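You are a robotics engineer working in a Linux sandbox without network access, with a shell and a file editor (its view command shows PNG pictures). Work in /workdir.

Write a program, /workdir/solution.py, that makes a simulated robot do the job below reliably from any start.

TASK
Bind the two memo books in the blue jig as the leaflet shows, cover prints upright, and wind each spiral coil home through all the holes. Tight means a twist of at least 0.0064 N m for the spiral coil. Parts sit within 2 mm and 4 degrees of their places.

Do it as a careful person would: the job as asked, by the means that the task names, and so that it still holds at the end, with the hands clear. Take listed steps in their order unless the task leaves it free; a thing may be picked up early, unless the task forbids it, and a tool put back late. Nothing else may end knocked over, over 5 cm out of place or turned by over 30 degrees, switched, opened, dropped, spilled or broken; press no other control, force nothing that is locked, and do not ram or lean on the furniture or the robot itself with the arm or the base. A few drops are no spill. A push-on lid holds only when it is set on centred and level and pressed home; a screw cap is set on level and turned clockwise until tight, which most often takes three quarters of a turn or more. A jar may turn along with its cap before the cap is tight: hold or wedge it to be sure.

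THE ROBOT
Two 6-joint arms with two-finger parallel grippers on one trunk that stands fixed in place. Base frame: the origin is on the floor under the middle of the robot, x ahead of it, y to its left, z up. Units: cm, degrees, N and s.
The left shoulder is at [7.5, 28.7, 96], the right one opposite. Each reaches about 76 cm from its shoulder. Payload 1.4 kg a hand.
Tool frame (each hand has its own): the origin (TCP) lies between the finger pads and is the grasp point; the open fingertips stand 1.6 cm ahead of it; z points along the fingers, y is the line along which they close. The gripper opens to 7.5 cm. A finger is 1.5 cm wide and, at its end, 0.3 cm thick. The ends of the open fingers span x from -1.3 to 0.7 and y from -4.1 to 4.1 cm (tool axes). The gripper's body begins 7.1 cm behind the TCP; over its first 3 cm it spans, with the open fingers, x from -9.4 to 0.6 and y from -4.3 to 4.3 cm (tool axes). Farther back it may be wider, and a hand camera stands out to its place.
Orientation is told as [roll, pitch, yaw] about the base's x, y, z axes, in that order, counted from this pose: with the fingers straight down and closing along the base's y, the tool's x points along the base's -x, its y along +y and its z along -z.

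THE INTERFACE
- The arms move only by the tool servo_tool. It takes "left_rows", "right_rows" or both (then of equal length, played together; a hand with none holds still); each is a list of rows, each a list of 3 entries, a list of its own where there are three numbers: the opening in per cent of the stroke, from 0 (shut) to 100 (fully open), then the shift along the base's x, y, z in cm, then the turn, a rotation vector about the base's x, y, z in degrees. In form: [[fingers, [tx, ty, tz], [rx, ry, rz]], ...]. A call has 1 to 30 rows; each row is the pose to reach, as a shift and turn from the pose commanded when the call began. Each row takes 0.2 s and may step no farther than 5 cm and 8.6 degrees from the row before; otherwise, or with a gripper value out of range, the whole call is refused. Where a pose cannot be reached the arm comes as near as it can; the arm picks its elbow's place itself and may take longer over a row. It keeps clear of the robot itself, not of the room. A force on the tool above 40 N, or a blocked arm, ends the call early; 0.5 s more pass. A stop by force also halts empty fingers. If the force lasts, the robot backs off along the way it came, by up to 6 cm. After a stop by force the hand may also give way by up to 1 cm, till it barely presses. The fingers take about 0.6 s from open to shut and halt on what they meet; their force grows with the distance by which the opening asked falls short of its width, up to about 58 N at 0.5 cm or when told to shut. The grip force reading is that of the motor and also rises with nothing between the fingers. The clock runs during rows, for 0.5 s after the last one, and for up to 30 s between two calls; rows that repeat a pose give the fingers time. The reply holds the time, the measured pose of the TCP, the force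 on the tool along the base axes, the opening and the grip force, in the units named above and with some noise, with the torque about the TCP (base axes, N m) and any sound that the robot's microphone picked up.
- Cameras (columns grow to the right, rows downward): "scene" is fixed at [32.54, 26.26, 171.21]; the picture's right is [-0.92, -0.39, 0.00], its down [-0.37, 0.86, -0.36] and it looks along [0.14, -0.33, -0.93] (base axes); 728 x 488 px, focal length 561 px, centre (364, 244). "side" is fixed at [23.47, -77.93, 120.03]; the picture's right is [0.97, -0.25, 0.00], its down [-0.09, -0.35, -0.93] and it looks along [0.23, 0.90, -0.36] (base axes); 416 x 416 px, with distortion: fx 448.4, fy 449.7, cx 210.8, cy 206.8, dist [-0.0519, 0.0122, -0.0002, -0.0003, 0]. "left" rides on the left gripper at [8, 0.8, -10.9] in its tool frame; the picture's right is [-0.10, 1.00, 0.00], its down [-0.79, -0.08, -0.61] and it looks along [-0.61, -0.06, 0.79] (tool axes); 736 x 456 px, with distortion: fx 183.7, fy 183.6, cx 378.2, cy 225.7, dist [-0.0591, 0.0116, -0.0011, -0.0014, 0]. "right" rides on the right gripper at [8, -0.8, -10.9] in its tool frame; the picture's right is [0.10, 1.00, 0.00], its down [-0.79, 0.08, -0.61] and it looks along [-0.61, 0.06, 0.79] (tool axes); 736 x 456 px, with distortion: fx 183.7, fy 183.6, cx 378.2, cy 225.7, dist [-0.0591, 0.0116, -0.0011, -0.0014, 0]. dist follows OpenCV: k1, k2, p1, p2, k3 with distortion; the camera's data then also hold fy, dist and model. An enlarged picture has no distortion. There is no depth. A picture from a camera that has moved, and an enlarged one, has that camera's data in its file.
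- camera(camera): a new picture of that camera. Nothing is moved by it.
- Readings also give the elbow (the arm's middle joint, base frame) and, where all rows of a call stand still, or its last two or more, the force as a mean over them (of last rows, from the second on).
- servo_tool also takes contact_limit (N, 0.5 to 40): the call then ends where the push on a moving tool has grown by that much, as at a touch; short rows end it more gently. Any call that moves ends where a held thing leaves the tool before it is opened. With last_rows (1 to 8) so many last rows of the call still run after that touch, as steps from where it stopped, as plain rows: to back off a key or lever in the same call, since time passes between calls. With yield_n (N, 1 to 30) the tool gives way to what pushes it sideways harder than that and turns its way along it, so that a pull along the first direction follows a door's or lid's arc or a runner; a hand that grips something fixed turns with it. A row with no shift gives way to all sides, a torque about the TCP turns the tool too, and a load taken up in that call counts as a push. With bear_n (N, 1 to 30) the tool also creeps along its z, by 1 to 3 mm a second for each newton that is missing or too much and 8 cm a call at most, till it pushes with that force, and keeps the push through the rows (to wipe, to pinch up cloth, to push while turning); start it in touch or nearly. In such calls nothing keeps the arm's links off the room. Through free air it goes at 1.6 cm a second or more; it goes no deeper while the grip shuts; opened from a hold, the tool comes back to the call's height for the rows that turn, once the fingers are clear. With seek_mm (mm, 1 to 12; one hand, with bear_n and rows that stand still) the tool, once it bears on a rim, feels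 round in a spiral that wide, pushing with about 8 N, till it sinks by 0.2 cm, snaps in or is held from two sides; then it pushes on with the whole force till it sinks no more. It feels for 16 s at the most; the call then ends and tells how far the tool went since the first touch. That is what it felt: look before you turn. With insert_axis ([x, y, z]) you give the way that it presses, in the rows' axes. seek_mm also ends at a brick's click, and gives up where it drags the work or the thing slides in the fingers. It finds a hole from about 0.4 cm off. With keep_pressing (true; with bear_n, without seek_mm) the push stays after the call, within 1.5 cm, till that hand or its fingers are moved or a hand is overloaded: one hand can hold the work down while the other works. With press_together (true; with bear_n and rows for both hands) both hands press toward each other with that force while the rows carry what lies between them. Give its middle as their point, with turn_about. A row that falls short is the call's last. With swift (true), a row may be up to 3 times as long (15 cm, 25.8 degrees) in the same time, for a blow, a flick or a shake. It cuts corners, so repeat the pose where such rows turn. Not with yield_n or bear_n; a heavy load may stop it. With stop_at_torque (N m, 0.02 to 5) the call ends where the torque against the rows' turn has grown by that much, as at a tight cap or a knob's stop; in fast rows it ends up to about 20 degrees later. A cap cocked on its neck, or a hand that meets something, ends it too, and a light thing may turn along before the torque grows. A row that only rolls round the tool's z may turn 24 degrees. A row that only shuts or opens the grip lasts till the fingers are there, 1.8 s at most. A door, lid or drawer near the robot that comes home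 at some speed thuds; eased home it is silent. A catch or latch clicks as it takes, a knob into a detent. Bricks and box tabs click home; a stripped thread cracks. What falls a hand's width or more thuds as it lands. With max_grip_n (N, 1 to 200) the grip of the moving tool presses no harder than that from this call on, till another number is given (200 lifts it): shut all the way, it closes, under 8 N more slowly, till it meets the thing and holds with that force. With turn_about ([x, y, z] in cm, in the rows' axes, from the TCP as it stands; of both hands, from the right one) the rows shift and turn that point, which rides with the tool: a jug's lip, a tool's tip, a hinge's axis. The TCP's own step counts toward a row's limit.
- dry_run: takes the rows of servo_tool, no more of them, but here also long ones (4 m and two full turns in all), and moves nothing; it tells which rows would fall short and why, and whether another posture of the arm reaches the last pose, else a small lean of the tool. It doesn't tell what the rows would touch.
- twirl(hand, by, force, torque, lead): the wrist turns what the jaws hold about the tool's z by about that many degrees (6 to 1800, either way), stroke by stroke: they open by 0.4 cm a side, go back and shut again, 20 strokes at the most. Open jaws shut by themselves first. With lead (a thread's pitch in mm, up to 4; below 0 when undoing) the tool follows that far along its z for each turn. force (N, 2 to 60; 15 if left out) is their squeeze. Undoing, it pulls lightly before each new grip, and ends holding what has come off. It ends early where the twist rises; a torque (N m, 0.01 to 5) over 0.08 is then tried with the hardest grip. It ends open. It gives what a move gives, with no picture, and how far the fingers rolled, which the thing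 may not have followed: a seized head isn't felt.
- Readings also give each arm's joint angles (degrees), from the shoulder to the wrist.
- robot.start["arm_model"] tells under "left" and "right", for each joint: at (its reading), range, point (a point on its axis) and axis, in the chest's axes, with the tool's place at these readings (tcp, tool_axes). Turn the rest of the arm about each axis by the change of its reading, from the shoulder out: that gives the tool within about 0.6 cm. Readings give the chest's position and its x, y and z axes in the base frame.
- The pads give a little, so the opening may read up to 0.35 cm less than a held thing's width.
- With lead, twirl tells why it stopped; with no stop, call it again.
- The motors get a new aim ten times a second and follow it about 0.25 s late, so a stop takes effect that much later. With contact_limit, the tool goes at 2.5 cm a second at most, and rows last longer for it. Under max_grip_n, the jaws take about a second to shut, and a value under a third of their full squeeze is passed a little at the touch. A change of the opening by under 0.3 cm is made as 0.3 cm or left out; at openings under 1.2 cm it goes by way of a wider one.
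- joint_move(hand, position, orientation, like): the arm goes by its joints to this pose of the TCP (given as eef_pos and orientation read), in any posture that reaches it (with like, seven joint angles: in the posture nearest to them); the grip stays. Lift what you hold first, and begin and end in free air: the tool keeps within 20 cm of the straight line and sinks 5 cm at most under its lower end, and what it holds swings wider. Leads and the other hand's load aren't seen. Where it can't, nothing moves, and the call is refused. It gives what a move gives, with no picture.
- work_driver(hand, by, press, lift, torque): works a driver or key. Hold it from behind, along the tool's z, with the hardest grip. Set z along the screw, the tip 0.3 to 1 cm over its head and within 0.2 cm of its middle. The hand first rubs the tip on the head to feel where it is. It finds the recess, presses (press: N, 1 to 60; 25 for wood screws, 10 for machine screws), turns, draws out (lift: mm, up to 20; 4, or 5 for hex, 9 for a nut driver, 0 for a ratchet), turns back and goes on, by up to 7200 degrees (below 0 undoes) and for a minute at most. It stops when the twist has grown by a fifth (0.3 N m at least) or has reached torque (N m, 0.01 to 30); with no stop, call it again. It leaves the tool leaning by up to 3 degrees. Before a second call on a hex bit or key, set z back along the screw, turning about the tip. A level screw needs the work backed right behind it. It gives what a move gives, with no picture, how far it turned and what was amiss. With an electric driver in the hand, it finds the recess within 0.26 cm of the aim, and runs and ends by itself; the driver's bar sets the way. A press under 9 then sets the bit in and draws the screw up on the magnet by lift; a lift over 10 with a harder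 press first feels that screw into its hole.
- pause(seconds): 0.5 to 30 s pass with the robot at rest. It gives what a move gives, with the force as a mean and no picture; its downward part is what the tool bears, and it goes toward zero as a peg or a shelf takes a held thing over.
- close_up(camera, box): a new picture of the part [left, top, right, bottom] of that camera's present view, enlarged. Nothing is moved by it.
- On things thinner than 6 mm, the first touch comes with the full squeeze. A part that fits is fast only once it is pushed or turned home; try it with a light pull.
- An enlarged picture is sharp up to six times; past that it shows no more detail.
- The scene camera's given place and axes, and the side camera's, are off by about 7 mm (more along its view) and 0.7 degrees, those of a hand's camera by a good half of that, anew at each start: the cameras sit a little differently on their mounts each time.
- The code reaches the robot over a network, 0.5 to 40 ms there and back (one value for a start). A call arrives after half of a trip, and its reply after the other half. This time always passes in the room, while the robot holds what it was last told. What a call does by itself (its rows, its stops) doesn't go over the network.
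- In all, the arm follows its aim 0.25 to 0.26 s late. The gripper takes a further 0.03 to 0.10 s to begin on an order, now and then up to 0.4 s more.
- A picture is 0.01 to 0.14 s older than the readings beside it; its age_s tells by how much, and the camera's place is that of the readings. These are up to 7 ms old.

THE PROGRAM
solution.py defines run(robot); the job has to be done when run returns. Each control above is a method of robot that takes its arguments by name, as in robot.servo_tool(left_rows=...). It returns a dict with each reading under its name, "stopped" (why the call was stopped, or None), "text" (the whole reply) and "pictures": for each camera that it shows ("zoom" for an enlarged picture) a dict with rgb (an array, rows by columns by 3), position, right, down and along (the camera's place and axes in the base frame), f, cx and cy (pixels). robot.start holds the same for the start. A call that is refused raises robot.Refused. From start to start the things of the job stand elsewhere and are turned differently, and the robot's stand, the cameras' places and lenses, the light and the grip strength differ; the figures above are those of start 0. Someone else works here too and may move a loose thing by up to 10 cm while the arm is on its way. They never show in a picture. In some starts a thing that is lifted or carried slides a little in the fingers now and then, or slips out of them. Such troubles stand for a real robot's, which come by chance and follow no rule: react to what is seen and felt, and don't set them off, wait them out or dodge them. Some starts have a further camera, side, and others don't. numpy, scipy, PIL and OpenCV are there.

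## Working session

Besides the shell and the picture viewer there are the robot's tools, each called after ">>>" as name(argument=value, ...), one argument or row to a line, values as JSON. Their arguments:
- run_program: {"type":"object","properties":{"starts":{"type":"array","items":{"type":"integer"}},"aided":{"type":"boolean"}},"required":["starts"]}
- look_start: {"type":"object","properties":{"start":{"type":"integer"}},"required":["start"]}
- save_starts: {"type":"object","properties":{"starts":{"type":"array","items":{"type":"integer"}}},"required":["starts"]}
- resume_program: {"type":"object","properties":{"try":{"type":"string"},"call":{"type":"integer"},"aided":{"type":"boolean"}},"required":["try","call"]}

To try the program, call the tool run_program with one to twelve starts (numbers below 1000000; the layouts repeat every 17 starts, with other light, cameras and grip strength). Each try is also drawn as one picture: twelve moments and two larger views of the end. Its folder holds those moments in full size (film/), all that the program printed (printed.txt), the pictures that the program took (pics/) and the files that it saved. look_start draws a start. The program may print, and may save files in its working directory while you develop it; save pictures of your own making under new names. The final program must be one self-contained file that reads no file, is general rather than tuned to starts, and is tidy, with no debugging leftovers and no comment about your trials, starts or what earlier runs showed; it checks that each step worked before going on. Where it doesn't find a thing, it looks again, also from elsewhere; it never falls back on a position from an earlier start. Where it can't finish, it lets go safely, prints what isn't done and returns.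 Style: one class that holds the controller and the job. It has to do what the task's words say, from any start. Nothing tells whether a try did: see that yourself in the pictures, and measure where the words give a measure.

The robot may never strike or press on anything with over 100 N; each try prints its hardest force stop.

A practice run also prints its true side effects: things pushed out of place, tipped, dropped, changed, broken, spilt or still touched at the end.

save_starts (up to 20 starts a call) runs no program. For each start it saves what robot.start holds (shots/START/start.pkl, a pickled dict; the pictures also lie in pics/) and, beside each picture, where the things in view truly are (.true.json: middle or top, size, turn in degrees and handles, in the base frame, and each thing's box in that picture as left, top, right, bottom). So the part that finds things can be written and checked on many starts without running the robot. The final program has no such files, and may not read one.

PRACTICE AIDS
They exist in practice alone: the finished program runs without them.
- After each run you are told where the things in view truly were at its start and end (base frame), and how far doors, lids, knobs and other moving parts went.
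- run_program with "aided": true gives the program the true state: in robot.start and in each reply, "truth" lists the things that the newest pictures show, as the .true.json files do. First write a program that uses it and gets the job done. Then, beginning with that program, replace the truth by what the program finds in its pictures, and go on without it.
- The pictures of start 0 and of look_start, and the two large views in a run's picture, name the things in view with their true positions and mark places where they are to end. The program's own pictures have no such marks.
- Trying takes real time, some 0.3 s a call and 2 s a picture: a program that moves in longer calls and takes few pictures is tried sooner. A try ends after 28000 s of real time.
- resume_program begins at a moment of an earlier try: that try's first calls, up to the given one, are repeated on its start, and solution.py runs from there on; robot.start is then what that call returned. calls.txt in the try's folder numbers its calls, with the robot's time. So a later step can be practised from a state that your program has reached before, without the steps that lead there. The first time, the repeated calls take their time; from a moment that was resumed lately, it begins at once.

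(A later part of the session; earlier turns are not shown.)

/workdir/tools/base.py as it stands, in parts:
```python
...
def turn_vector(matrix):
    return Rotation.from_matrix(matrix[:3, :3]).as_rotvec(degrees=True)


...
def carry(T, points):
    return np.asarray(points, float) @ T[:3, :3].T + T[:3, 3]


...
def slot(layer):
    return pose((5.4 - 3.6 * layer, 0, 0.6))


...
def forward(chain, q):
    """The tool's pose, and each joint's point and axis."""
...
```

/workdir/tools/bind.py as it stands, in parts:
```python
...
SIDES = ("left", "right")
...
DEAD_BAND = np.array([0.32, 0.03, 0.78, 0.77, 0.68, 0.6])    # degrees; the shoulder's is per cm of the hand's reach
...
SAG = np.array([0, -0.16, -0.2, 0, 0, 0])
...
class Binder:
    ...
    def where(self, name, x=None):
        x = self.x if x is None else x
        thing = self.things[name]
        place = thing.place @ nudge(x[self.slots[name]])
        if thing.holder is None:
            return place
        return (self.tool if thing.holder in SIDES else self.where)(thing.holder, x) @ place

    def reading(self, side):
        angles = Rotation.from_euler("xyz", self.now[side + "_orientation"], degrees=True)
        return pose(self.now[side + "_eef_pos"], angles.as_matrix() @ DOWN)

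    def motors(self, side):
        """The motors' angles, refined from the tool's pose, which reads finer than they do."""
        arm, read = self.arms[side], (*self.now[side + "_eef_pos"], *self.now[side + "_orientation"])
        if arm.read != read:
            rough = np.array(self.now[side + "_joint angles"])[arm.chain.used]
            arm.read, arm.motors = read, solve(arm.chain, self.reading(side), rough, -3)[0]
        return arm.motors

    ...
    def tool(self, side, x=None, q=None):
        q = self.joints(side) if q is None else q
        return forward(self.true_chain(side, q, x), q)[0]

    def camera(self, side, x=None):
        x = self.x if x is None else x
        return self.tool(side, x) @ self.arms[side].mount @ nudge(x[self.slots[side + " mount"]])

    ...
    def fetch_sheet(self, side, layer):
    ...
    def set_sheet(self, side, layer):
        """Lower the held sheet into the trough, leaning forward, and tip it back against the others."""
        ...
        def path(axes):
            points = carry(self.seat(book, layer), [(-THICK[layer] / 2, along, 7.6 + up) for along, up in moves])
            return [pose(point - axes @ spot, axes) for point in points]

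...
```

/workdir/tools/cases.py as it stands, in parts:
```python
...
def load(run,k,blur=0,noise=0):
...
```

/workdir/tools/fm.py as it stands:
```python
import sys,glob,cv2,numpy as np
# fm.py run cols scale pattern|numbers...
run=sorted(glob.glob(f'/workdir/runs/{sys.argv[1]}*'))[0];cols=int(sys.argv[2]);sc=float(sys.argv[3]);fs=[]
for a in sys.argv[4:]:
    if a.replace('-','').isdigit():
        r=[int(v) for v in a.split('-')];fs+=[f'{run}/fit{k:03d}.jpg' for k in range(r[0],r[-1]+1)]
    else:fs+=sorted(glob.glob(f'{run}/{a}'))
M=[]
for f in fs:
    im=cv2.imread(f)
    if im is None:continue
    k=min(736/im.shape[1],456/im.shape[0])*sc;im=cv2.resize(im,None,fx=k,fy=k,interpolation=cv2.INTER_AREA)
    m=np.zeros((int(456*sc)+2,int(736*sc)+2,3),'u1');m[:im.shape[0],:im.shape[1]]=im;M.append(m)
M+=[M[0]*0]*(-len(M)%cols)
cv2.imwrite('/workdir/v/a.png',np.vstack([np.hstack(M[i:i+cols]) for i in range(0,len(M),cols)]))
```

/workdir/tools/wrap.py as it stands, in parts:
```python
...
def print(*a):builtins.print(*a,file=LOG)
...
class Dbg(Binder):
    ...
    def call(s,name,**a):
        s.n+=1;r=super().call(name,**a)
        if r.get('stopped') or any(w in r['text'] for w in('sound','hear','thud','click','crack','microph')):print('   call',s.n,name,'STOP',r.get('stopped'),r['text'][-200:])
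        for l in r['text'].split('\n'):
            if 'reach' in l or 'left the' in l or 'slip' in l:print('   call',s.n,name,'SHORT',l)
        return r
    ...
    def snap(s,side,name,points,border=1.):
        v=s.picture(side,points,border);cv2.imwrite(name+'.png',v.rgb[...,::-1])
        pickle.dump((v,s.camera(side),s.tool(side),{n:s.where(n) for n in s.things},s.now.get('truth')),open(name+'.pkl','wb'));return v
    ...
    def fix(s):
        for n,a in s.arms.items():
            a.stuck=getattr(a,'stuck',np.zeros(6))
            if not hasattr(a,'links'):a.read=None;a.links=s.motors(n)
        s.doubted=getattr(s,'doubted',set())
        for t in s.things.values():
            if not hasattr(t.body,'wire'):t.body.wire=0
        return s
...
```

```bash
cd /workdir; ls runs/061_start20/state19*; cat > solution.py <<'E'
import sys; sys.path.insert(0,'/workdir/tools')
from wrap import *
def run(robot):
    d=Dbg(robot,'/workdir/runs/061_start20/state192.pkl').fix();s='right'
    def show(tag):
        r=d.call('camera',camera='scene');cv2.imwrite(f'peek{d.n}.jpg',r['pictures']['scene']['rgb'][...,::-1])
        print(tag,d.tool(s)[:3,3],d.now['right_opening'],d.now['right_ft_force'],'load',carry(d.where('right load'),(0,0,3.8)))
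        for t in r['truth']:
            if t['centre'][1]<0 and t['centre'][1]>-30:print('    ',t['name'],t['centre'],t.get('yaw'),t.get('tilt'))
    show('lifted')
    d.snap('left','l',carry(d.where('right rack'),box((-7,7),(-7,7),(0,14))))
    drive=d.drive
    def pieces(side,path,slack=False):
        for k in range(0,len(path),3):
            drive(side,path[k:k+3]);show(k)
        raise RuntimeError('end')
    d.drive=pieces
    try:d.set_sheet('right',2)
    except RuntimeError as e:print(e);show('e')
E
```

```text
runs/061_start20/state190.pkl
runs/061_start20/state192.pkl
```

>>> resume_program(
  try="061_start20",
  call=192,
  aided=true,
)

```text
start 20: the program ran to its end; ended at 330 s after 10 calls; force stops 0; side effects: none; picture: runs/062_start20/film.png
truly, at the start (base frame, cm): back board middle [43.8, 23.6, 78.4], turned -103.0 degrees; squared block middle [40.3, 24.5, 78.4], turned -103.0 degrees; ruled block middle [36.8, 25.3, 78.4], turned -103.0 degrees; front cover middle [33.3, 26.1, 78.4], turned -103.0 degrees; back board middle [45.8, -8.8, 78.4], turned -63.0 degrees; squared block middle [42.6, -10.5, 78.4], turned -63.0 degrees; ruled block middle [39.4, -12.1, 78.4], turned -63.0 degrees; front cover middle [36.2, -13.8, 78.4], turned -63.0 degrees; spiral coil middle [36.0, 10.2, 80.1], turned -119.0 degrees; spiral coil middle [32.2, 3.2, 80.1], turned -119.0 degrees; peg board middle [34.1, 6.7, 76.1], turned -119.0 degrees; sheet rack middle [38.5, 24.8, 75.3], turned -103.0 degrees; sheet rack middle [41.0, -11.3, 75.3], turned -63.0 degrees; leaflet middle [70.2, 13.4, 87.3], turned -89.0 degrees
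truly, at the end (base frame, cm): back board middle [52.4, 17.0, 79.3], turned -90.0 degrees; squared block middle [52.1, 17.0, 79.4], turned -90.0 degrees; ruled block middle [51.7, 17.0, 79.5], turned -90.0 degrees; front cover middle [33.2, 26.1, 78.4], turned -103.0 degrees; back board middle [52.4, 1.6, 79.3], turned -90.0 degrees; squared block middle [52.1, 1.6, 79.4], turned -90.0 degrees; ruled block middle [39.1, -6.1, 78.4], turned -90.0 degrees; front cover middle [35.5, -6.0, 78.4], turned -90.0 degrees; spiral coil middle [36.0, 10.2, 80.1], turned -119.0 degrees; spiral coil middle [32.2, 3.2, 80.1], turned -119.0 degrees; sheet rack middle [40.9, -6.0, 75.3], turned -90.0 degrees; peg board middle [34.1, 6.7, 76.1], turned -119.0 degrees; leaflet middle [70.2, 13.4, 87.3], turned -89.0 degrees; sheet rack middle [38.4, 24.9, 75.3], turned -103.0 degrees; parts bin middle [12.0, 64.0, 109.3], turned 0.0 degrees
```

```bash
cd /workdir; cut -c1-200 runs/062_start20/log.txt; python3 tools/fm.py 062_start20 2 0.8 l.png 'peek193.jpg' 'peek198.jpg' 'peek200.jpg'; ls runs/062_start20
```

```text
lifted [ 40.   -13.77  85.11] 0.28 [0.5, -0.1, -3.6] load [ 39.5  -12.73  82.22]
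     ruled block [39.1, -12.3, 79.5] -63.0 3
     front cover [35.9, -13.8, 78.4] -64.0 0
     sheet rack [40.8, -11.5, 75.3] -64.0 0
   travel right room 1.5 need 1.35 0 0 q [ 33.28  41.79  73.91  38.33  73.19 -53.81]
0 [ 41.79 -11.79  85.31] 0.28 [-6.8, -4.1, 1.9] load [ 41.46 -10.85  82.37]
     ruled block [40.6, -10.6, 79.7] -67.0 5
     front cover [37.1, -12.0, 78.4] -67.0 2
     sheet rack [41.9, -10.0, 75.3] -67.0 0
3 [ 41.89 -10.44  85.69] 0.28 [-10.7, -6.8, 4.8] load [41.56 -9.66 82.7 ]
     ruled block [40.3, -9.5, 80.1] -73.0 8
     front cover [36.6, -10.5, 79.0] -74.0 5
     sheet rack [41.6, -9.1, 75.7] -74.0 3
6 [43.02 -7.14 86.98] 0.28 [-11.4, -7.5, 7.8] load [42.85 -6.34 83.98]
     ruled block [40.9, -6.0, 81.5] -89.0 19
     front cover [36.9, -6.0, 81.3] -90.0 17
     sheet rack [41.3, -6.0, 77.0] -90.0 14
   call 201 servo_tool STOP stopped in row 3 (right hand): the held thing left the tool; the commanded pose is now the measured one est position: [-0.0, 0.0, 96.01]
chest axes: [[1.0, 0.0, 0.0], [0.0, 1.0, 0.0], [0.0, 0.0, 1.0]]
stopped in row 3 (right hand): the held thing left the tool; the commanded pose is now the measured one
   call 201 servo_tool SHORT stopped in row 3 (right hand): the held thing left the tool; the commanded pose is now the measured one
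the right arm didn't get through a move
e [49.11 -2.25 87.59] 0.0 [-0.9, -0.6, -0.2] load [49.66 -1.16 84.73]
     ruled block [39.1, -6.1, 78.4] -90.0 0
     front cover [35.5, -6.0, 78.4] -90.0 0
     sheet rack [40.9, -6.0, 75.3] -90.0 0
calls.txt
film
film.png
l.pkl
l.png
log.txt
peek193.jpg
peek196.jpg
peek198.jpg
peek200.jpg
peek202.jpg
pics
printed.txt
solution.py
```

View /workdir/v/a.png

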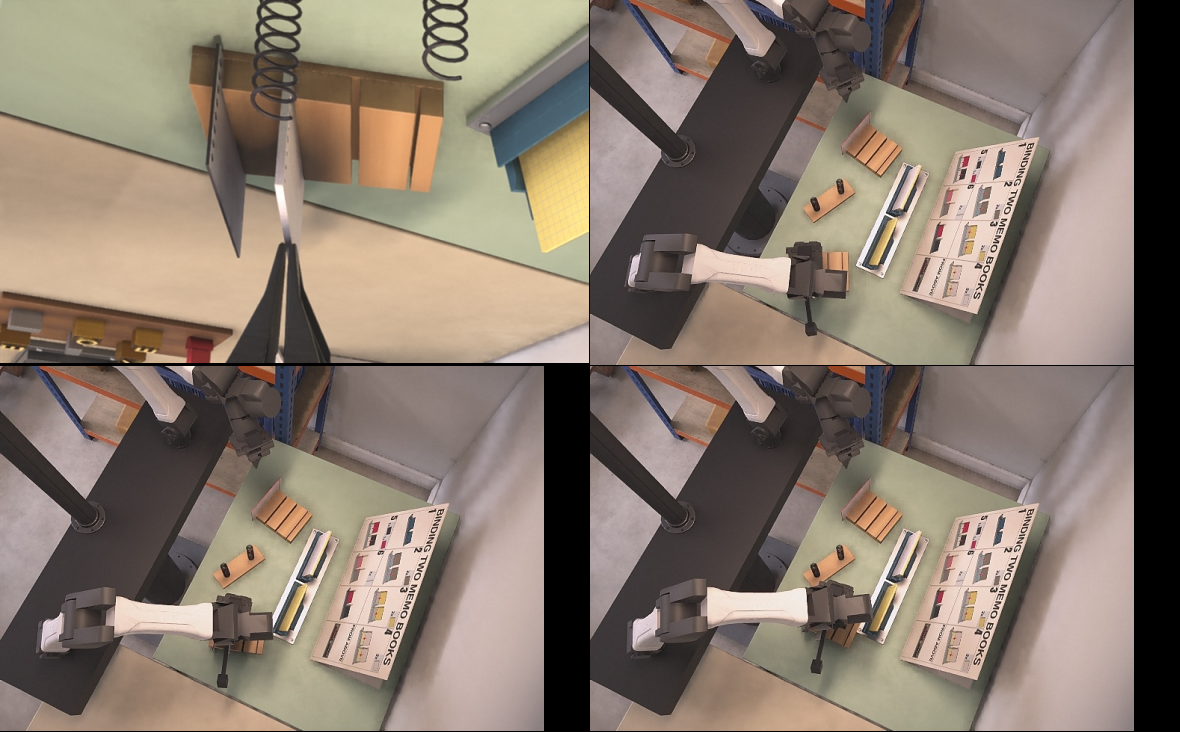

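```bash
cd /workdir; python3 - <<'E'
import glob,re,numpy as np
for f in sorted(glob.glob('runs/0[3-6]*/log.txt')):
    n=0;out=[]
    for l in open(f):
        if l.startswith('== lifted') or l.startswith('== picked'):n+=1;last=l.split()[1:5]
        m=re.match(r'\s+fit(\d+) (.) (left|right) load \[(.*?)\]',l)
        if m and n:
            v=np.array(m[4].split(),float)
            if np.abs(v[:3]).max()>0.55 or np.abs(v[3:]).max()>3.5:out.append((' '.join(last),l.strip()[:75],l.strip()[-30:]))
    if n:print(f,n)
    for o in out[:4]:print('     ',*o)
E
```

```text
runs/042_start1/log.txt 6
runs/042_start3/log.txt 8
runs/046_start3/log.txt 2
runs/050_start1/log.txt 6
      lifted left call 103 fit54 r left load [ 0.03  0.45  0.1   6.1   0.57 -1.77] sd [0.26 0.4  0.37  9 0.41] share 0.92 surprise 33
      lifted left call 103 fit60 r left load [ 0.    0.37  0.12  4.85  0.55 -1.33] sd [0.21 0.32 0.29  9 0.3 ] share 0.99 surprise 20
      lifted left call 103 fit66 r left load [ 0.02  0.36  0.12  4.98  0.46 -1.26] sd [0.21 0.33 0.3     0.3 ] share 0.98 surprise 18
      lifted left call 204 fit103 r left load [ 0.09  0.45  0.13  4.91  0.41 -1.28] sd [0.21 0.34 0.31 4 0.36] share 0.80 surprise 20
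runs/050_start5/log.txt 10
      picked left call 298 fit142 r left load [-0.5  -0.07  0.58  0.31  0.08 -0.02] sd [0.16 0.32 0.03 91 4.47] share 0.76 surprise 2
runs/056_start17/log.txt 10
      picked right call 394 fit207 l right load [ 0.11  0.62 -0.22  0.39  0.41  0.56] sd [0.02 0.09 0.0 38 4.47] share 0.81 surprise 2
runs/056_start19/log.txt 1
runs/056_start21/log.txt 10
runs/056_start25/log.txt 10
runs/056_start30/log.txt 10
      lifted right call 246 fit124 l right load [ 0.14 -0.12  1.46 -2.05 -0.65 -0.51] sd [0.41 0.63 0.5 4 0.75] share 0.59 surprise 10
      lifted right call 246 fit126 l right load [ 0.03 -0.07 -1.61  1.83  0.47 -0.14] sd [0.12 0.18 0.1 26 0.23] share 0.89 surprise 8
runs/061_start18/log.txt 7
runs/061_start20/log.txt 11
runs/061_start23/log.txt 10
runs/061_start38/log.txt 8
runs/061_start46/log.txt 10
      lifted right call 70 fit34 l right load [-0.04 -0.18 -1.16 -7.83 -0.14 -0.17] sd [0.08 0.17 0.16 19 0.17] share 0.99 surprise 7
```

```bash
cd /workdir; grep -h SHORT runs/061*/log.txt runs/060*/log.txt | cut -c1-260; python3 - <<'E'
import pickle,sys
sys.path.insert(0,'/workdir/tools')
import numpy as np
np.set_printoptions(precision=2,suppress=True,linewidth=200)
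for f in ['061_start38/state288','061_start20/state424','061_start20/state495','061_start36/state0','061_start20/state0']:
    s=pickle.load(open(f'runs/{f}.pkl','rb'))
    a=s['arms']['left'];print(f,'aim',a.aim,'q',s['now']['left_joint angles'],s['now']['left_eef_pos'],s['now']['right_eef_pos'],s['now']['right_joint angles'])
print(a.chain.limits)
E
sed -n '/picked left call 495/,/watch/p' runs/061_start20/log.txt | cut -c1-200
```

```text
   call 193 servo_tool SHORT stopped in row 13 (right hand): the held thing left the tool; the commanded pose is now the measured one
   call 423 servo_tool SHORT left hand out of reach, approached as far as the arm can: row 1 (row 1: the arm can't take that pose from this posture; short by 0.0 cm and 3.0 degrees)
   call 497 servo_tool SHORT left hand out of reach, approached as far as the arm can: row 27 (row 27: the arm can't take that pose from this posture; short by 0.8 cm and 2.0 degrees)
   call 1 servo_tool SHORT left hand out of reach, approached as far as the arm can: row 12 (row 12: the arm would meet the other arm; short by 0.3 cm and 0.0 degrees)
   call 289 servo_tool SHORT left hand out of reach, approached as far as the arm can: row 1 (row 1: the arm can't take that pose from this posture; short by 0.0 cm and 3.0 degrees)
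   call 290 servo_tool SHORT left hand out of reach, approached as far as the arm can: row 9 (row 9: the arm can't take that pose from this posture; short by 0.6 cm and 0.0 degrees)
   call 406 servo_tool SHORT left hand out of reach, approached as far as the arm can: row 3 (row 3: the arm would meet the other arm; short by 1.0 cm and 1.0 degrees)
061_start38/state288 aim [ 16.09  55.16  57.92  45.82  67.37 -73.08] q [15.7, 57.0, 0.0, 56.7, 47.5, 69.4, -73.6] [59.15, 13.14, 82.49] [40.1, -6.5, 100.61] [34.2, 8.2, 0.0, 94.2, 41.9, 88.2, -3.6]
061_start20/state424 aim [ 8.68 35.03 76.88 46.68 91.52  6.88] q [9.3, 39.6, 0.0, 71.2, 50.8, 92.2, 5.9] [52.73, 22.53, 89.1] [49.38, 12.0, 90.13] [36.1, 43.4, 0.0, 84.2, -6.7, 56.0, -15.4]
061_start20/state495 aim [ 44.48  11.81 127.92   3.86  86.48  -3.6 ] q [44.6, 14.6, 0.0, 125.2, 6.8, 87.2, -4.6] [33.09  2.47 84.25] [31.84, -21.65, 100.9] [17.4, -12.8, 0.0, 110.0, 58.5, 91.7, 9.5]
061_start36/state0 aim [-1.76 11.44 91.68 76.67 90.49 -2.75] q [-1.7, 11.5, 0.0, 91.6, 76.7, 90.5, -2.7] [34.15, 31.21, 98.13] [27.02, -0.6, 98.17] [49.2, 26.6, 0.0, 71.3, 82.1, 89.9, 48.3]
061_start20/state0 aim [27.38  8.76 95.03 76.16 89.46 26.78] q [27.3, 8.8, 0.0, 95.0, 76.2, 89.4, 26.7] [29.29, 15.53, 98.07] [26.76, -5.91, 98.08] [44.2, 16.7, 0.0, 85.0, 78.1, 90.8, 43.4]
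[[-148.  -88.    2.  -88.    2. -118.]
 [ 173.  118.  175.   88.  178.  118.]]
== picked left call 495 t=921.6
   travel right room 10.18 need 2.0 0 0 q [ 18.26 -13.02 110.17  58.97  92.28   9.76]
   travel left room 1.87 need 1.72 0 4 q [25.22 67.12 20.   74.81 98.17 21.69]
   call 497 servo_tool SHORT left hand out of reach, approached as far as the arm can: row 27 (row 27: the arm can't take that pose from this posture; short by 0.8 cm and 2.0 degrees)
   TROUBLE the left arm didn't get through a move
   travel left room 4.26 need 2.0 0 0 q [  1.27 -20.71 118.77  54.32  66.14 -33.27]
   travel right room 10.02 need 2.0 0 0 q [ 42.    -7.66 110.15  41.02  89.57   3.23]
   travel right room 10.24 need 2.0 0 0 q [ 18.26 -13.02 110.17  58.97  92.28   9.76]
   travel left room 1.87 need 1.72 0 0 q [25.22 67.12 20.   74.81 98.17 21.69]
   watch 0.01 [72, 12, 8]
```

```bash
cd /workdir; cat > tools/t_res.py <<'E'
import pickle,sys,glob,re
sys.path.insert(0,'/workdir/tools')
from bind import *
np.set_printoptions(precision=2,suppress=True,linewidth=200)
for run in sys.argv[1:]:
    print(run)
    for l in open(f'/workdir/runs/{run}/log.txt'):
        m=re.match(r'== (\w+) (.*) call (\d+)',l)
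        if not m or m[1] not in('step','caught','tight'):continue
        s=pickle.load(open(f'/workdir/runs/{run}/state{m[3]}.pkl','rb'));b=Binder.__new__(Binder);b.__dict__.update(s);o=f'{m[3]:4s} {m[1]:6s}'
        for side in SIDES:
            arm=b.arms[side];q=b.motors(side);T,points,_=forward(arm.chain,q)
            band=DEAD_BAND*[1,np.hypot(*(carry(T,-11*Z)-points[1])[:2]),1,1,1,1]
            g=forward(arm.chain,arm.aim-SAG-arm.way*band)[0]
            o+=f' | {T[:3,3]-g[:3,3]} {turn_vector(T[:3,:3]@g[:3,:3].T)}'
        print(o)
E
python3 tools/t_res.py 061_start20 061_start38 061_start46
```

```text
061_start20
0    step   | [ 0.07 -0.04  0.14] [-0.17 -0.32 -0.  ] | [0.05 0.05 0.16] [ 0.25 -0.26  0.  ]
32   step   | [0.07 0.   0.21] [ 0.11 -0.27  0.15] | [-0.08 -0.15  0.06] [-0.09 -0.16 -0.12]
62   step   | [ 0.   -0.04  0.17] [-0.   -0.22  0.15] | [-0.1  -0.27 -0.01] [-0.09 -0.16 -0.02]
92   step   | [-0.2   0.18 -0.15] [0.07 0.3  0.6 ] | [-0.01  0.02  0.14] [ 0.08 -0.22  0.18]
122  step   | [ 0.05 -0.04  0.17] [-0.09 -0.26  0.2 ] | [-0.21 -0.04 -0.01] [-0.14  0.11  0.31]
153  step   | [-0.21  0.14 -0.17] [0.23 0.39 0.44] | [-0.01  0.13  0.18] [ 0.2  -0.23  0.16]
182  step   | [ 0.04 -0.08  0.26] [-0.03 -0.39  0.01] | [-0.13  0.03  0.01] [0.02 0.01 0.1 ]
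260  step   | [ 0.46 -0.2   0.24] [-0.31 -1.07 -0.97] | [-0.18 -0.13 -0.05] [0.24 0.04 0.22]
306  step   | [ 0.6  -0.14  0.42] [-0.1  -1.42 -0.75] | [-0.47 -0.25 -0.26] [-0.06  0.43  0.37]
350  step   | [0.35 0.01 0.12] [-0.07 -0.8  -0.47] | [-0.28  0.16 -0.09] [0.17 0.09 0.14]
424  caught | [-0.06 -0.75 -0.22] [ 0.64  2.82 -1.28] | [ 0.03  0.24 -0.54] [-0.02 -0.16  0.67]
476  tight  | [ 1.05 -0.49  0.13] [-0.11  1.53 -0.35] | [-0.28 -0.28 -0.29] [ 0.08  0.63 -0.63]
478  step   | [ 0.44 -0.26  0.34] [ 2.47 -0.07 -1.09] | [-0.29 -0.08 -0.32] [-0.07  0.71  0.23]
564  caught | [-0.07  0.09 -0.33] [0.14 0.45 0.24] | [ 0.41 -0.13 -0.2 ] [-0.35 -0.49  0.3 ]
061_start38
0    step   | [ 0.08 -0.02  0.15] [-0.09 -0.35  0.  ] | [ 0.07 -0.03  0.14] [-0.14 -0.33  0.  ]
32   step   | [ 0.09 -0.03  0.24] [ 0.18 -0.28 -0.09] | [ 0.07 -0.09  0.05] [-0.11  0.02 -0.32]
78   step   | [ 0.07 -0.08  0.2 ] [ 0.09 -0.25  0.11] | [ 0.03 -0.27  0.11] [ 0.01 -0.13 -0.22]
135  step   | [ 0.46 -0.07  0.37] [ 0.38 -0.87 -0.35] | [ 0.03 -0.01  0.26] [-0.02 -0.29  0.29]
169  step   | [-0.01  0.11  0.24] [ 0.25 -0.29 -0.13] | [-0.2  -0.11  0.12] [-0.18 -0.03  0.14]
202  step   | [-0.08  0.25  0.08] [ 0.31 -0.21  0.32] | [0.03 0.13 0.03] [-0.01 -0.3   0.3 ]
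235  step   | [ 0.01 -0.08  0.09] [ 0.02 -0.07  0.04] | [-0.19  0.03 -0.09] [-0.16 -0.02  0.22]
266  step   | [-0.12  0.07 -0.07] [ 0.03 -0.14  0.48] | [-0.1   0.04  0.04] [ 0.   -0.23  0.16]
304  step   | [-0.    0.12 -0.24] [-0.05  0.08  0.01] | [ 0.02 -0.35 -0.05] [-0.2   0.21 -0.36]
061_start46
0    step   | [ 0.07 -0.04  0.15] [-0.17 -0.31 -0.  ] | [ 0.07 -0.05  0.14] [-0.2 -0.3  0. ]
32   step   | [0.02 0.05 0.23] [ 0.1  -0.54  0.12] | [0.02 0.04 0.13] [ 0.   -0.11 -0.14]
60   step   | [0.12 0.09 0.2 ] [-0.09 -0.3   0.11] | [-0.07  0.    0.03] [-0.   -0.11 -0.14]
92   step   | [-0.16  0.36 -0.  ] [0.07 0.07 0.37] | [ 0.09 -0.12  0.02] [-0.04 -0.11  0.02]
137  step   | [ 0.1  -0.17  0.15] [-0.1  -0.29  0.48] | [-0.13  0.14 -0.04] [-0.05 -0.1   0.1 ]
167  step   | [-0.19  0.04 -0.08] [0.03 0.1  0.69] | [ 0.1   0.03 -0.09] [ 0.1  -0.12  0.07]
196  step   | [ 0.17 -0.14  0.26] [-0.02 -0.67 -0.07] | [-0.28 -0.06 -0.24] [ 0.15  0.52 -0.25]
226  step   | [-0.13  0.19 -0.01] [ 0.13 -0.23  0.32] | [ 0.09 -0.19  0.12] [ 0.11 -0.12  0.04]
256  step   | [ 0.08 -0.1   0.29] [ 0.04 -0.54  0.31] | [-0.27 -0.28 -0.02] [ 0.1   0.5  -0.23]
284  step   | [-0.23  0.14  0.06] [ 0.18 -0.11  0.54] | [ 0.04 -0.09  0.12] [ 0.05 -0.28  0.02]
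326  caught | [-0.39  0.09 -0.25] [0.4  0.65 0.  ] | [0.02 0.14 0.17] [0.03 0.03 0.13]
383  tight  | [-0.14 -0.14 -0.11] [-0.2   0.17 -0.18] | [-0.21 -0.53 -0.02] [-0.31  0.32 -0.73]
385  step   | [-0.08  0.    0.33] [ 0.11 -0.45  0.03] | [-0.07 -0.1   0.08] [-0.05 -0.13 -0.17]
426  caught | [-0.3   0.04 -0.2 ] [ 0.41  0.45 -0.28] | [-0.42 -0.42 -0.64] [-0.87  1.21 -0.12]
476  tight  | [0.13 0.14 0.83] [-0.33 -1.28  0.66] | [0.23 0.07 0.09] [-0.02 -0.39  0.21]
```

```bash
cd /workdir; cat > solution.py <<'E'
import sys; sys.path.insert(0,'/workdir/tools')
from wrap import *
def run(robot):
    d=Dbg(robot,'/workdir/runs/061_start38/state288.pkl').fix();s='left'
    z=[0,0,0]
    def short(t):return [l for l in t.split('\n') if 'reach' in l or 'row' in l]
    for rows in ([[0,z,z]],[[16,z,z]],[[0,[0,0,.1],z]],[[0,[0,0,1],z]],[[0,[-1,0,0],z]],[[0,z,[0,0,1]]]):
        print(rows,robot.dry_run(left_rows=rows)['text'][:600])
    print(d.now['left_eef_pos'],d.now['left_orientation'],forward(d.arms[s].chain,d.arms[s].aim)[0][:3,3])
    r=robot.servo_tool(left_rows=[[0,z,z]]*2);print(short(r['text']),r['left_eef_pos'],r['left_orientation'])
    r=robot.servo_tool(left_rows=[[1.25/.075,z,z]]*2,max_grip_n=200);print(r['text'])
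    for rows in ([[16,z,z]],):
        print(rows,robot.dry_run(left_rows=rows)['text'][:600])
E
```

```text
(no output)
```

>>> resume_program(
  try="061_start38",
  call=288,
)

```text
start 38: the program ran to its end; ended at 496 s after 9 calls; force stops 0; side effects: w coil cover0 is still touched; picture: runs/063_start38/film.png
truly, at the start (base frame, cm): back board middle [49.7, 32.0, 78.4], turned -87.0 degrees; squared block middle [46.1, 31.8, 78.4], turned -87.0 degrees; ruled block middle [42.5, 31.6, 78.4], turned -87.0 degrees; front cover middle [38.9, 31.4, 78.4], turned -87.0 degrees; back board middle [56.1, -10.1, 78.4], turned -80.0 degrees; squared block middle [52.5, -10.7, 78.4], turned -80.0 degrees; ruled block middle [49.0, -11.4, 78.4], turned -80.0 degrees; front cover middle [45.5, -12.0, 78.4], turned -80.0 degrees; spiral coil middle [44.6, 11.0, 80.1], turned -98.0 degrees; spiral coil middle [43.5, 3.1, 80.1], turned -98.0 degrees; sheet rack middle [44.3, 31.7, 75.3], turned -87.0 degrees; peg board middle [44.0, 7.0, 76.1], turned -98.0 degrees; type galley middle [51.5, -65.5, 74.4], turned -90.0 degrees; sheet rack middle [50.8, -11.0, 75.3], turned -80.0 degrees
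truly, at the end (base frame, cm): back board middle [62.4, 17.0, 79.3], turned -90.0 degrees; squared block middle [62.1, 17.0, 79.4], turned -90.0 degrees; ruled block middle [61.7, 17.0, 79.5], turned -90.0 degrees; front cover middle [60.0, 17.0, 80.1], turned -90.0 degrees; back board middle [62.4, 1.6, 79.3], turned -90.0 degrees; squared block middle [62.1, 1.6, 79.4], turned -90.0 degrees; ruled block middle [61.7, 1.6, 79.5], turned -90.0 degrees; front cover middle [46.6, -13.3, 78.4], turned -77.0 degrees; spiral coil middle [44.6, 11.0, 80.1], turned -98.0 degrees; spiral coil middle [43.5, 3.1, 80.1], turned -98.0 degrees; peg board middle [44.0, 7.0, 76.1], turned -98.0 degrees; leaflet middle [78.2, 13.5, 87.3], turned -78.0 degrees; sheet rack middle [44.0, 31.6, 75.3], turned -87.0 degrees; sheet rack middle [51.8, -11.9, 75.3], turned -77.0 degrees
```

```bash
cd /workdir; cut -c1-400 runs/063_start38/log.txt
```

```text
[[0, [0, 0, 0], [0, 0, 0]]] every row is in reach
[[16, [0, 0, 0], [0, 0, 0]]] every row is in reach
[[0, [0, 0, 0.1], [0, 0, 0]]] every row is in reach
[[0, [0, 0, 1], [0, 0, 0]]] every row is in reach
[[0, [-1, 0, 0], [0, 0, 0]]] every row is in reach
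[[0, [0, 0, 0], [0, 0, 1]]] every row is in reach
[59.16, 13.12, 82.5] [13.7, -24.3, -95.6] [59.25 12.02 83.82]
[] [59.15, 13.12, 82.51] [13.7, -24.3, -95.6]
time: 495.9
left_eef_pos: [59.16, 13.2, 82.45]
left_orientation: [13.6, -24.1, -95.6]
left_ft_force: [0.8, -0.4, 0.1]
left_mean force: [1.12, 0.04, 0.28]
left_wrist_torque: [0.0, -0.03, -0.01]
left_opening: 1.27
left_gripper_force: 0.1
left_joint angles: [15.6, 57.1, 0.0, 56.6, 47.6, 69.5, -73.6]
left_elbow: [29.3, 23.51, 110.3]
left hand out of reach, approached as far as the arm can: row 1 (row 1: the arm can't take that pose from this posture; short by 0.0 cm and 3.0 degrees)
right_eef_pos: [40.1, -6.5, 100.62]
right_orientation: [-0.8, -35.6, 38.7]
right_ft_force: [2.5, 1.5, 0.1]
right_mean force: [2.88, 1.46, 0.51]
right_wrist_torque: [0.05, -0.05, 0.07]
right_opening: 0.0
right_gripper_force: 41.8
right_joint angles: [34.2, 8.2, 0.0, 94.2, 41.9, 88.2, -3.6]
right_elbow: [10.81, -26.8, 122.1]
left joints allow a turn about the tool's z of: [40.0, -70.0]
chest position: [0.01, 0.01, 96.01]
chest axes: [[1.0, 0.0, 0.0], [0.0, 1.0, 0.0], [0.0, 0.0, 1.0]]
[[16, [0, 0, 0], [0, 0, 0]]] every row is in reach
```

```bash
cd /workdir; cat > tools/t_res2.py <<'E'
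import pickle,sys,glob,re
sys.path.insert(0,'/workdir/tools')
from bind import *
np.set_printoptions(precision=1,suppress=True,linewidth=200)
for run in sys.argv[1:]:
    o=run
    for l in open(f'/workdir/runs/{run}/log.txt'):
        m=re.match(r'== (\w+) (.*) call (\d+)',l)
        if not m or m[1] not in('down',):continue
        s=pickle.load(open(f'/workdir/runs/{run}/state{m[3]}.pkl','rb'));b=Binder.__new__(Binder);b.__dict__.update(s);side=m[2]
        arm=b.arms[side];T=b.reading(side);g=forward(arm.chain,arm.aim)[0]
        o+=f' | {m[3]} {np.linalg.norm(T[:3,3]-g[:3,3]):.1f} {np.linalg.norm(turn_vector(T[:3,:3]@g[:3,:3].T)):.1f}'
    print(o)
E
python3 tools/t_res2.py 061_start20 061_start38 061_start46 061_start23 061_start18
```

```text
061_start20 | 52 1.4 1.3 | 82 1.9 2.1 | 112 1.6 2.2 | 143 1.6 2.0 | 172 1.6 2.3 | 228 2.0 3.2 | 296 0.8 2.0 | 340 1.7 0.6
061_start38 | 68 1.6 2.8 | 125 1.9 2.4 | 159 1.6 2.6 | 192 1.5 2.3 | 225 2.0 1.9 | 256 2.2 2.4 | 288 1.7 3.0 | 360 1.9 1.0
061_start46 | 50 1.5 1.2 | 82 1.8 3.2 | 111 1.4 1.3 | 157 1.6 2.8 | 186 1.3 0.7 | 216 1.6 2.7 | 246 1.3 1.7 | 274 1.6 2.5
061_start23 | 53 1.8 1.9 | 86 1.9 2.0 | 116 1.8 1.8 | 147 1.9 2.5 | 179 1.8 2.0 | 210 2.4 3.5 | 238 1.8 1.9 | 268 2.0 2.8
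061_start18 | 70 1.2 1.1 | 103 1.4 1.6 | 132 1.6 2.3 | 161 1.4 1.9 | 191 1.6 1.9 | 221 1.6 1.9 | 254 1.4 1.3
```

```bash
cd /workdir; sed -n '/step laying the back board of the right/,/lifted/p' runs/061_start38/log.txt | cut -c1-190; python3 tools/fm.py 061_start38 3 0.62 'film/02*' 'film/03*' 32-35
```

```text
== step laying the back board of the right book call 78 t=127.9
   plan right 0 5.39 [45, -1] 5 -22
   travel right room 2.4 need 2.0 0 0 q [ 14.02  70.31  26.61  78.06  46.72 -85.41]
   fit36 r right rack [ 0.19  0.13  0.36  0.37 -0.73 -0.42] sd [0.01 0.01 0.01 0.08 0.08 0.05] share 0.77 surprise 1 
   fit37 r right rack [ 0.26  0.04  0.15  0.11 -0.23 -0.03] sd [0.01 0.01 0.01 0.08 0.07 0.07] share 0.67 surprise 4 
== closing right call 88 t=145.9
   width 0.0 held [ 0.88 -0.12 -0.46 -0.6  -1.95  0.44]
   TROUBLE the right hand has missed its sheet
   travel left room 6.83 need 2.0 0 0 q [  2.03  -2.71 105.01  47.86  70.01 -31.4 ]
   travel right room 2.72 need 1.99 0 0 q [33.73  8.96 93.39 42.11 87.74 -3.84]
   travel right room 11.02 need 2.0 0 0 q [35.51 32.57 54.9  85.35 98.05 35.45]
   fit38 r jig [-0.07 -0.11 -0.09 -0.2   0.09  0.06] sd [0.19 0.08 0.2  0.66 1.94 0.7 ] share 0.67 surprise 0 
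   seek right rack 0.75 52.55 -11.26 18
   fit39 r right rack [-0.16 -0.49  0.01  0.33 -0.02 -3.17] sd [0.02 0.01 0.03 0.14 0.14 0.08] share 0.77 surprise 1 
   travel right room 10.9 need 2.0 0 0 q [33.68  8.91 93.51 42.06 87.7  -3.87]
   plan right 0 7.44 [28, 1] 7 -26
   travel right room 2.15 need 2.0 0 0 q [ 16.11  71.5   20.    81.98  63.38 -87.66]
   fit40 r right rack [ 0.25  0.07  0.2   0.27 -0.25 -0.37] sd [0.01 0.01 0.02 0.12 0.11 0.07] share 0.75 surprise 1 
   fit41 r right rack [-0.03  0.03 -0.02 -0.05 -0.03 -0.03] sd [0.01 0.01 0.01 0.11 0.1  0.07] share 0.66 surprise 0 
== closing right call 109 t=194.2
   width 0.09 held [ 0.06 -0.07  0.02 -0.04  0.02 -0.21]
== lifted right call 111 t=198.7
```

View /workdir/v/a.png

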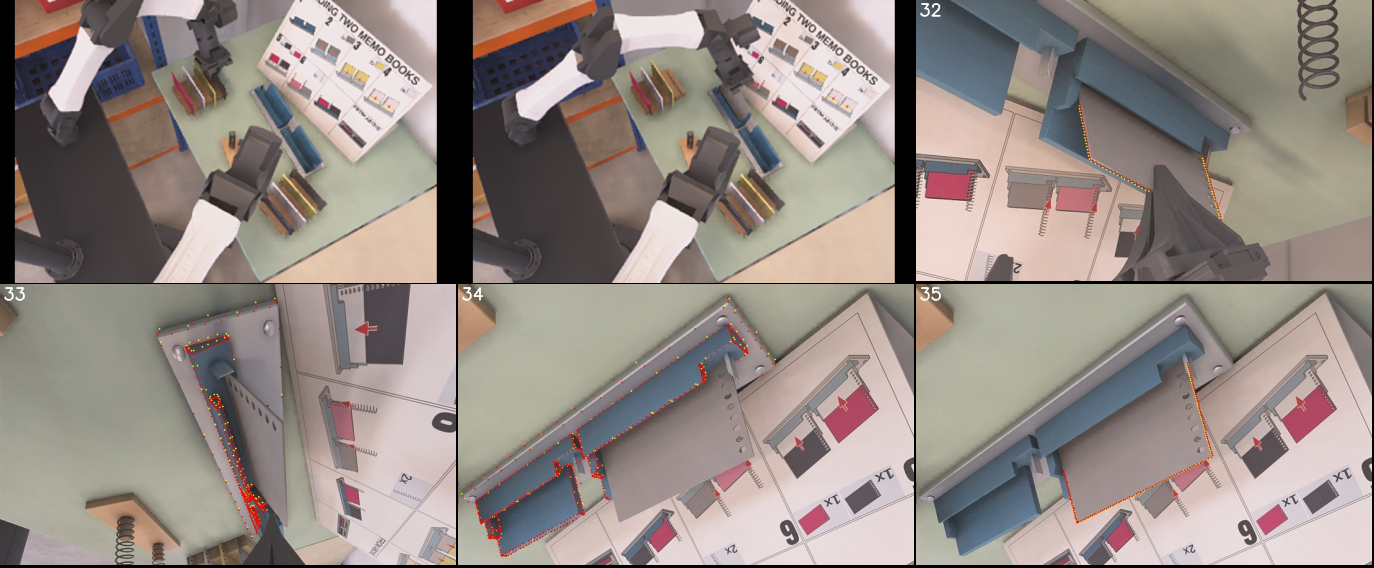

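```bash
cd /workdir; cat > solution.py <<'E'
import sys; sys.path.insert(0,'/workdir/tools')
from wrap import *
def run(robot):
    d=Dbg(robot,'/workdir/runs/061_start38/state78.pkl').fix();s='right'
    def show(tag):
        r=robot.camera(camera='left')
        arm=d.arms[s];q=d.motors(s)
        print(tag,d.n,'tool in sheet',gap(d.where('right rack')@slot(0),d.tool(s))[:3],'q',q,'aim',arm.aim,d.now['right_opening'],d.now['right_ft_force'])
        for t in r['truth']:
            if t['centre'][1]<0 and t['centre'][1]>-30 and t['name'] in('back board','sheet rack'):print('    ',t['name'],t['centre'],t.get('yaw'),t.get('tilt'))
    drive=d.drive
    def logged(side,path,slack=False):
        drive(side,path,slack);print('   wanted',path[-1]);show('drive')
    d.drive=logged
    mark=d.mark
    def mk(*a):
        d.snap('left','l',carry(d.where('right rack'),box((-7,7),(-7,7),(0,14))));d.snap('right','r',carry(d.where('right rack'),box((-7,7),(-7,7),(0,10))))
    d.mark=mk
    try:d.fetch_sheet('right',0)
    except RuntimeError as e:print(e);show('e')
E
```

```text
(no output)
```

>>> resume_program(
  try="061_start38",
  call=78,
  aided=true,
)

```text
start 38: the program ran to its end; ended at 147 s after 17 calls; force stops 0; side effects: w coil back1 is still touched; picture: runs/064_start38/film.png
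truly, at the start (base frame, cm): back board middle [49.7, 32.0, 78.4], turned -87.0 degrees; squared block middle [46.1, 31.8, 78.4], turned -87.0 degrees; ruled block middle [42.5, 31.6, 78.4], turned -87.0 degrees; front cover middle [38.9, 31.4, 78.4], turned -87.0 degrees; back board middle [56.1, -10.1, 78.4], turned -80.0 degrees; squared block middle [52.5, -10.7, 78.4], turned -80.0 degrees; ruled block middle [49.0, -11.4, 78.4], turned -80.0 degrees; front cover middle [45.5, -12.0, 78.4], turned -80.0 degrees; spiral coil middle [44.6, 11.0, 80.1], turned -98.0 degrees; spiral coil middle [43.5, 3.1, 80.1], turned -98.0 degrees; sheet rack middle [44.3, 31.7, 75.3], turned -87.0 degrees; peg board middle [44.0, 7.0, 76.1], turned -98.0 degrees; type galley middle [51.5, -65.5, 74.4], turned -90.0 degrees; sheet rack middle [50.8, -11.0, 75.3], turned -80.0 degrees
truly, at the end (base frame, cm): back board middle [62.4, 17.0, 79.3], turned -90.0 degrees; squared block middle [46.1, 31.8, 78.4], turned -87.0 degrees; ruled block middle [42.6, 31.6, 78.4], turned -87.0 degrees; front cover middle [39.0, 31.4, 78.4], turned -87.0 degrees; back board middle [55.7, -10.0, 82.3], turned -81.0 degrees; squared block middle [52.3, -10.7, 78.4], turned -81.0 degrees; ruled block middle [48.8, -11.3, 78.4], turned -81.0 degrees; front cover middle [45.2, -11.9, 78.4], turned -81.0 degrees; spiral coil middle [44.6, 11.0, 80.1], turned -98.0 degrees; spiral coil middle [43.5, 3.1, 80.1], turned -98.0 degrees; sheet rack middle [50.5, -11.1, 75.3], turned -81.0 degrees; peg board middle [44.0, 7.0, 76.1], turned -98.0 degrees; sheet rack middle [44.3, 31.7, 75.3], turned -87.0 degrees; leaflet middle [78.2, 13.5, 87.3], turned -78.0 degrees; parts bin middle [22.0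, 64.0, 109.3], turned 0.0 degrees
```

```bash
cd /workdir; cut -c1-220 runs/064_start38/log.txt; python3 tools/fm.py 064_start38 2 0.8 l.png r.png
```

```text
   plan right 0 5.39 [45, -1] 5 -22
   travel right room 2.4 need 2.0 0 0 q [ 14.02  70.31  26.61  78.06  46.72 -85.41]
   wanted [ 14.02  70.31  26.61  78.06  46.72 -85.41]
drive 81 tool in sheet [ 0.25  0.83 12.03] q [ 13.79  69.62  27.06  77.41  47.2  -85.19] aim [ 13.51  71.74  25.63  78.89  45.97 -86.08] 2.42 [-2.3, 0.7, 1.1]
     back board [56.1, -10.1, 78.4] -80.0 0
     sheet rack [50.8, -11.0, 75.3] -80.0 0
   fit36 r right rack [ 0.19  0.13  0.4   0.36 -0.71 -0.43] sd [0.01 0.01 0.01 0.08 0.08 0.05] share 0.77 surprise 1 
   wanted [ 13.97  67.49  36.8   69.58  46.46 -84.83]
drive 83 tool in sheet [-0.39  0.78  9.4 ] q [ 13.58  65.81  39.49  68.79  46.42 -84.78] aim [ 13.47  65.74  37.38  68.75  45.71 -84.16] 2.42 [-2.7, -0.6, -1.6]
     back board [56.2, -10.0, 78.4] -80.0 2
     sheet rack [50.8, -11.0, 75.3] -80.0 0
   fit37 r right rack [-0.16  0.03 -0.01  0.12 -0.05 -0.15] sd [0.01 0.01 0.01 0.09 0.08 0.06] share 0.63 surprise 3 
   wanted [ 13.96  67.42  42.94  63.49  46.37 -84.7 ]
drive 85 tool in sheet [0.14 0.94 6.66] q [ 14.09  67.48  42.82  63.15  46.37 -84.19] aim [ 14.46  68.83  43.52  62.66  45.62 -84.03] 2.42 [0.5, -0.8, 2.7]
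     back board [56.2, -10.0, 78.4] -80.0 2
     sheet rack [50.8, -11.0, 75.3] -80.0 0
   width 0.12 held [-0.14  0.06 -0.06  0.02  0.08  0.37]
   wanted [ 13.98  67.39  34.88  71.66  46.46 -83.74]
drive 89 tool in sheet [-0.13  1.08 10.06] q [ 14.23  67.98  33.94  72.54  46.35 -83.56] aim [ 14.49  65.65  33.9   72.49  45.71 -83.07] 0.09 [0.5, -0.2, -3.0]
     back board [55.7, -10.0, 82.3] -81.0 3
     sheet rack [50.5, -11.1, 75.3] -81.0 0
```

View /workdir/v/a.png

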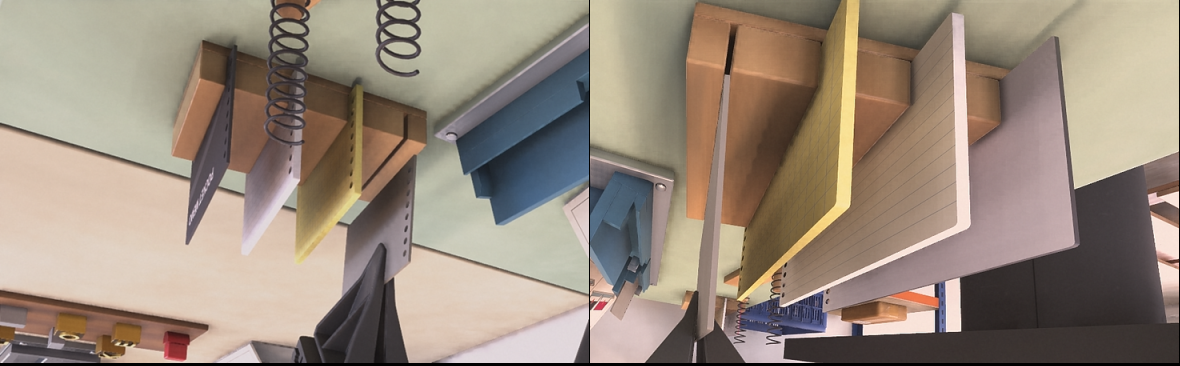

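```bash
cd /workdir; python3 tools/fm.py 064_start38 2 0.9 36-37; cp v/a.png v/b.png; python3 tools/fm.py 061_start38 2 0.9 36-37; python3 -c "
import cv2,numpy as np
cv2.imwrite('/workdir/v/a.png',np.vstack([cv2.imread('/workdir/v/b.png'),cv2.imread('/workdir/v/a.png')]))"; grep other runs/061_start38/log.txt | cut -c1-150
```

```text
   fit1 l other [-0.24  0.03  0.33  0.2   0.12  0.01] sd [0.01 0.   0.01 0.1  0.16 0.12] share 0.96 surprise 2 
   fit2 r other [ 0.23 -0.55 -0.31  0.02  0.14  0.36] sd [0.01 0.   0.01 0.11 0.15 0.13] share 0.88 surprise 6 
   fit6 l other [ 0.07  0.01 -0.03  0.14 -0.69  0.01] sd [0.02 0.   0.04 0.1  0.19 0.16] share 0.66 surprise 11 
   fit11 r other [ 0.07  0.   -0.04 -0.02 -0.8  -0.07] sd [0.02 0.   0.04 0.1  0.19 0.17] share 0.65 surprise 14 
```

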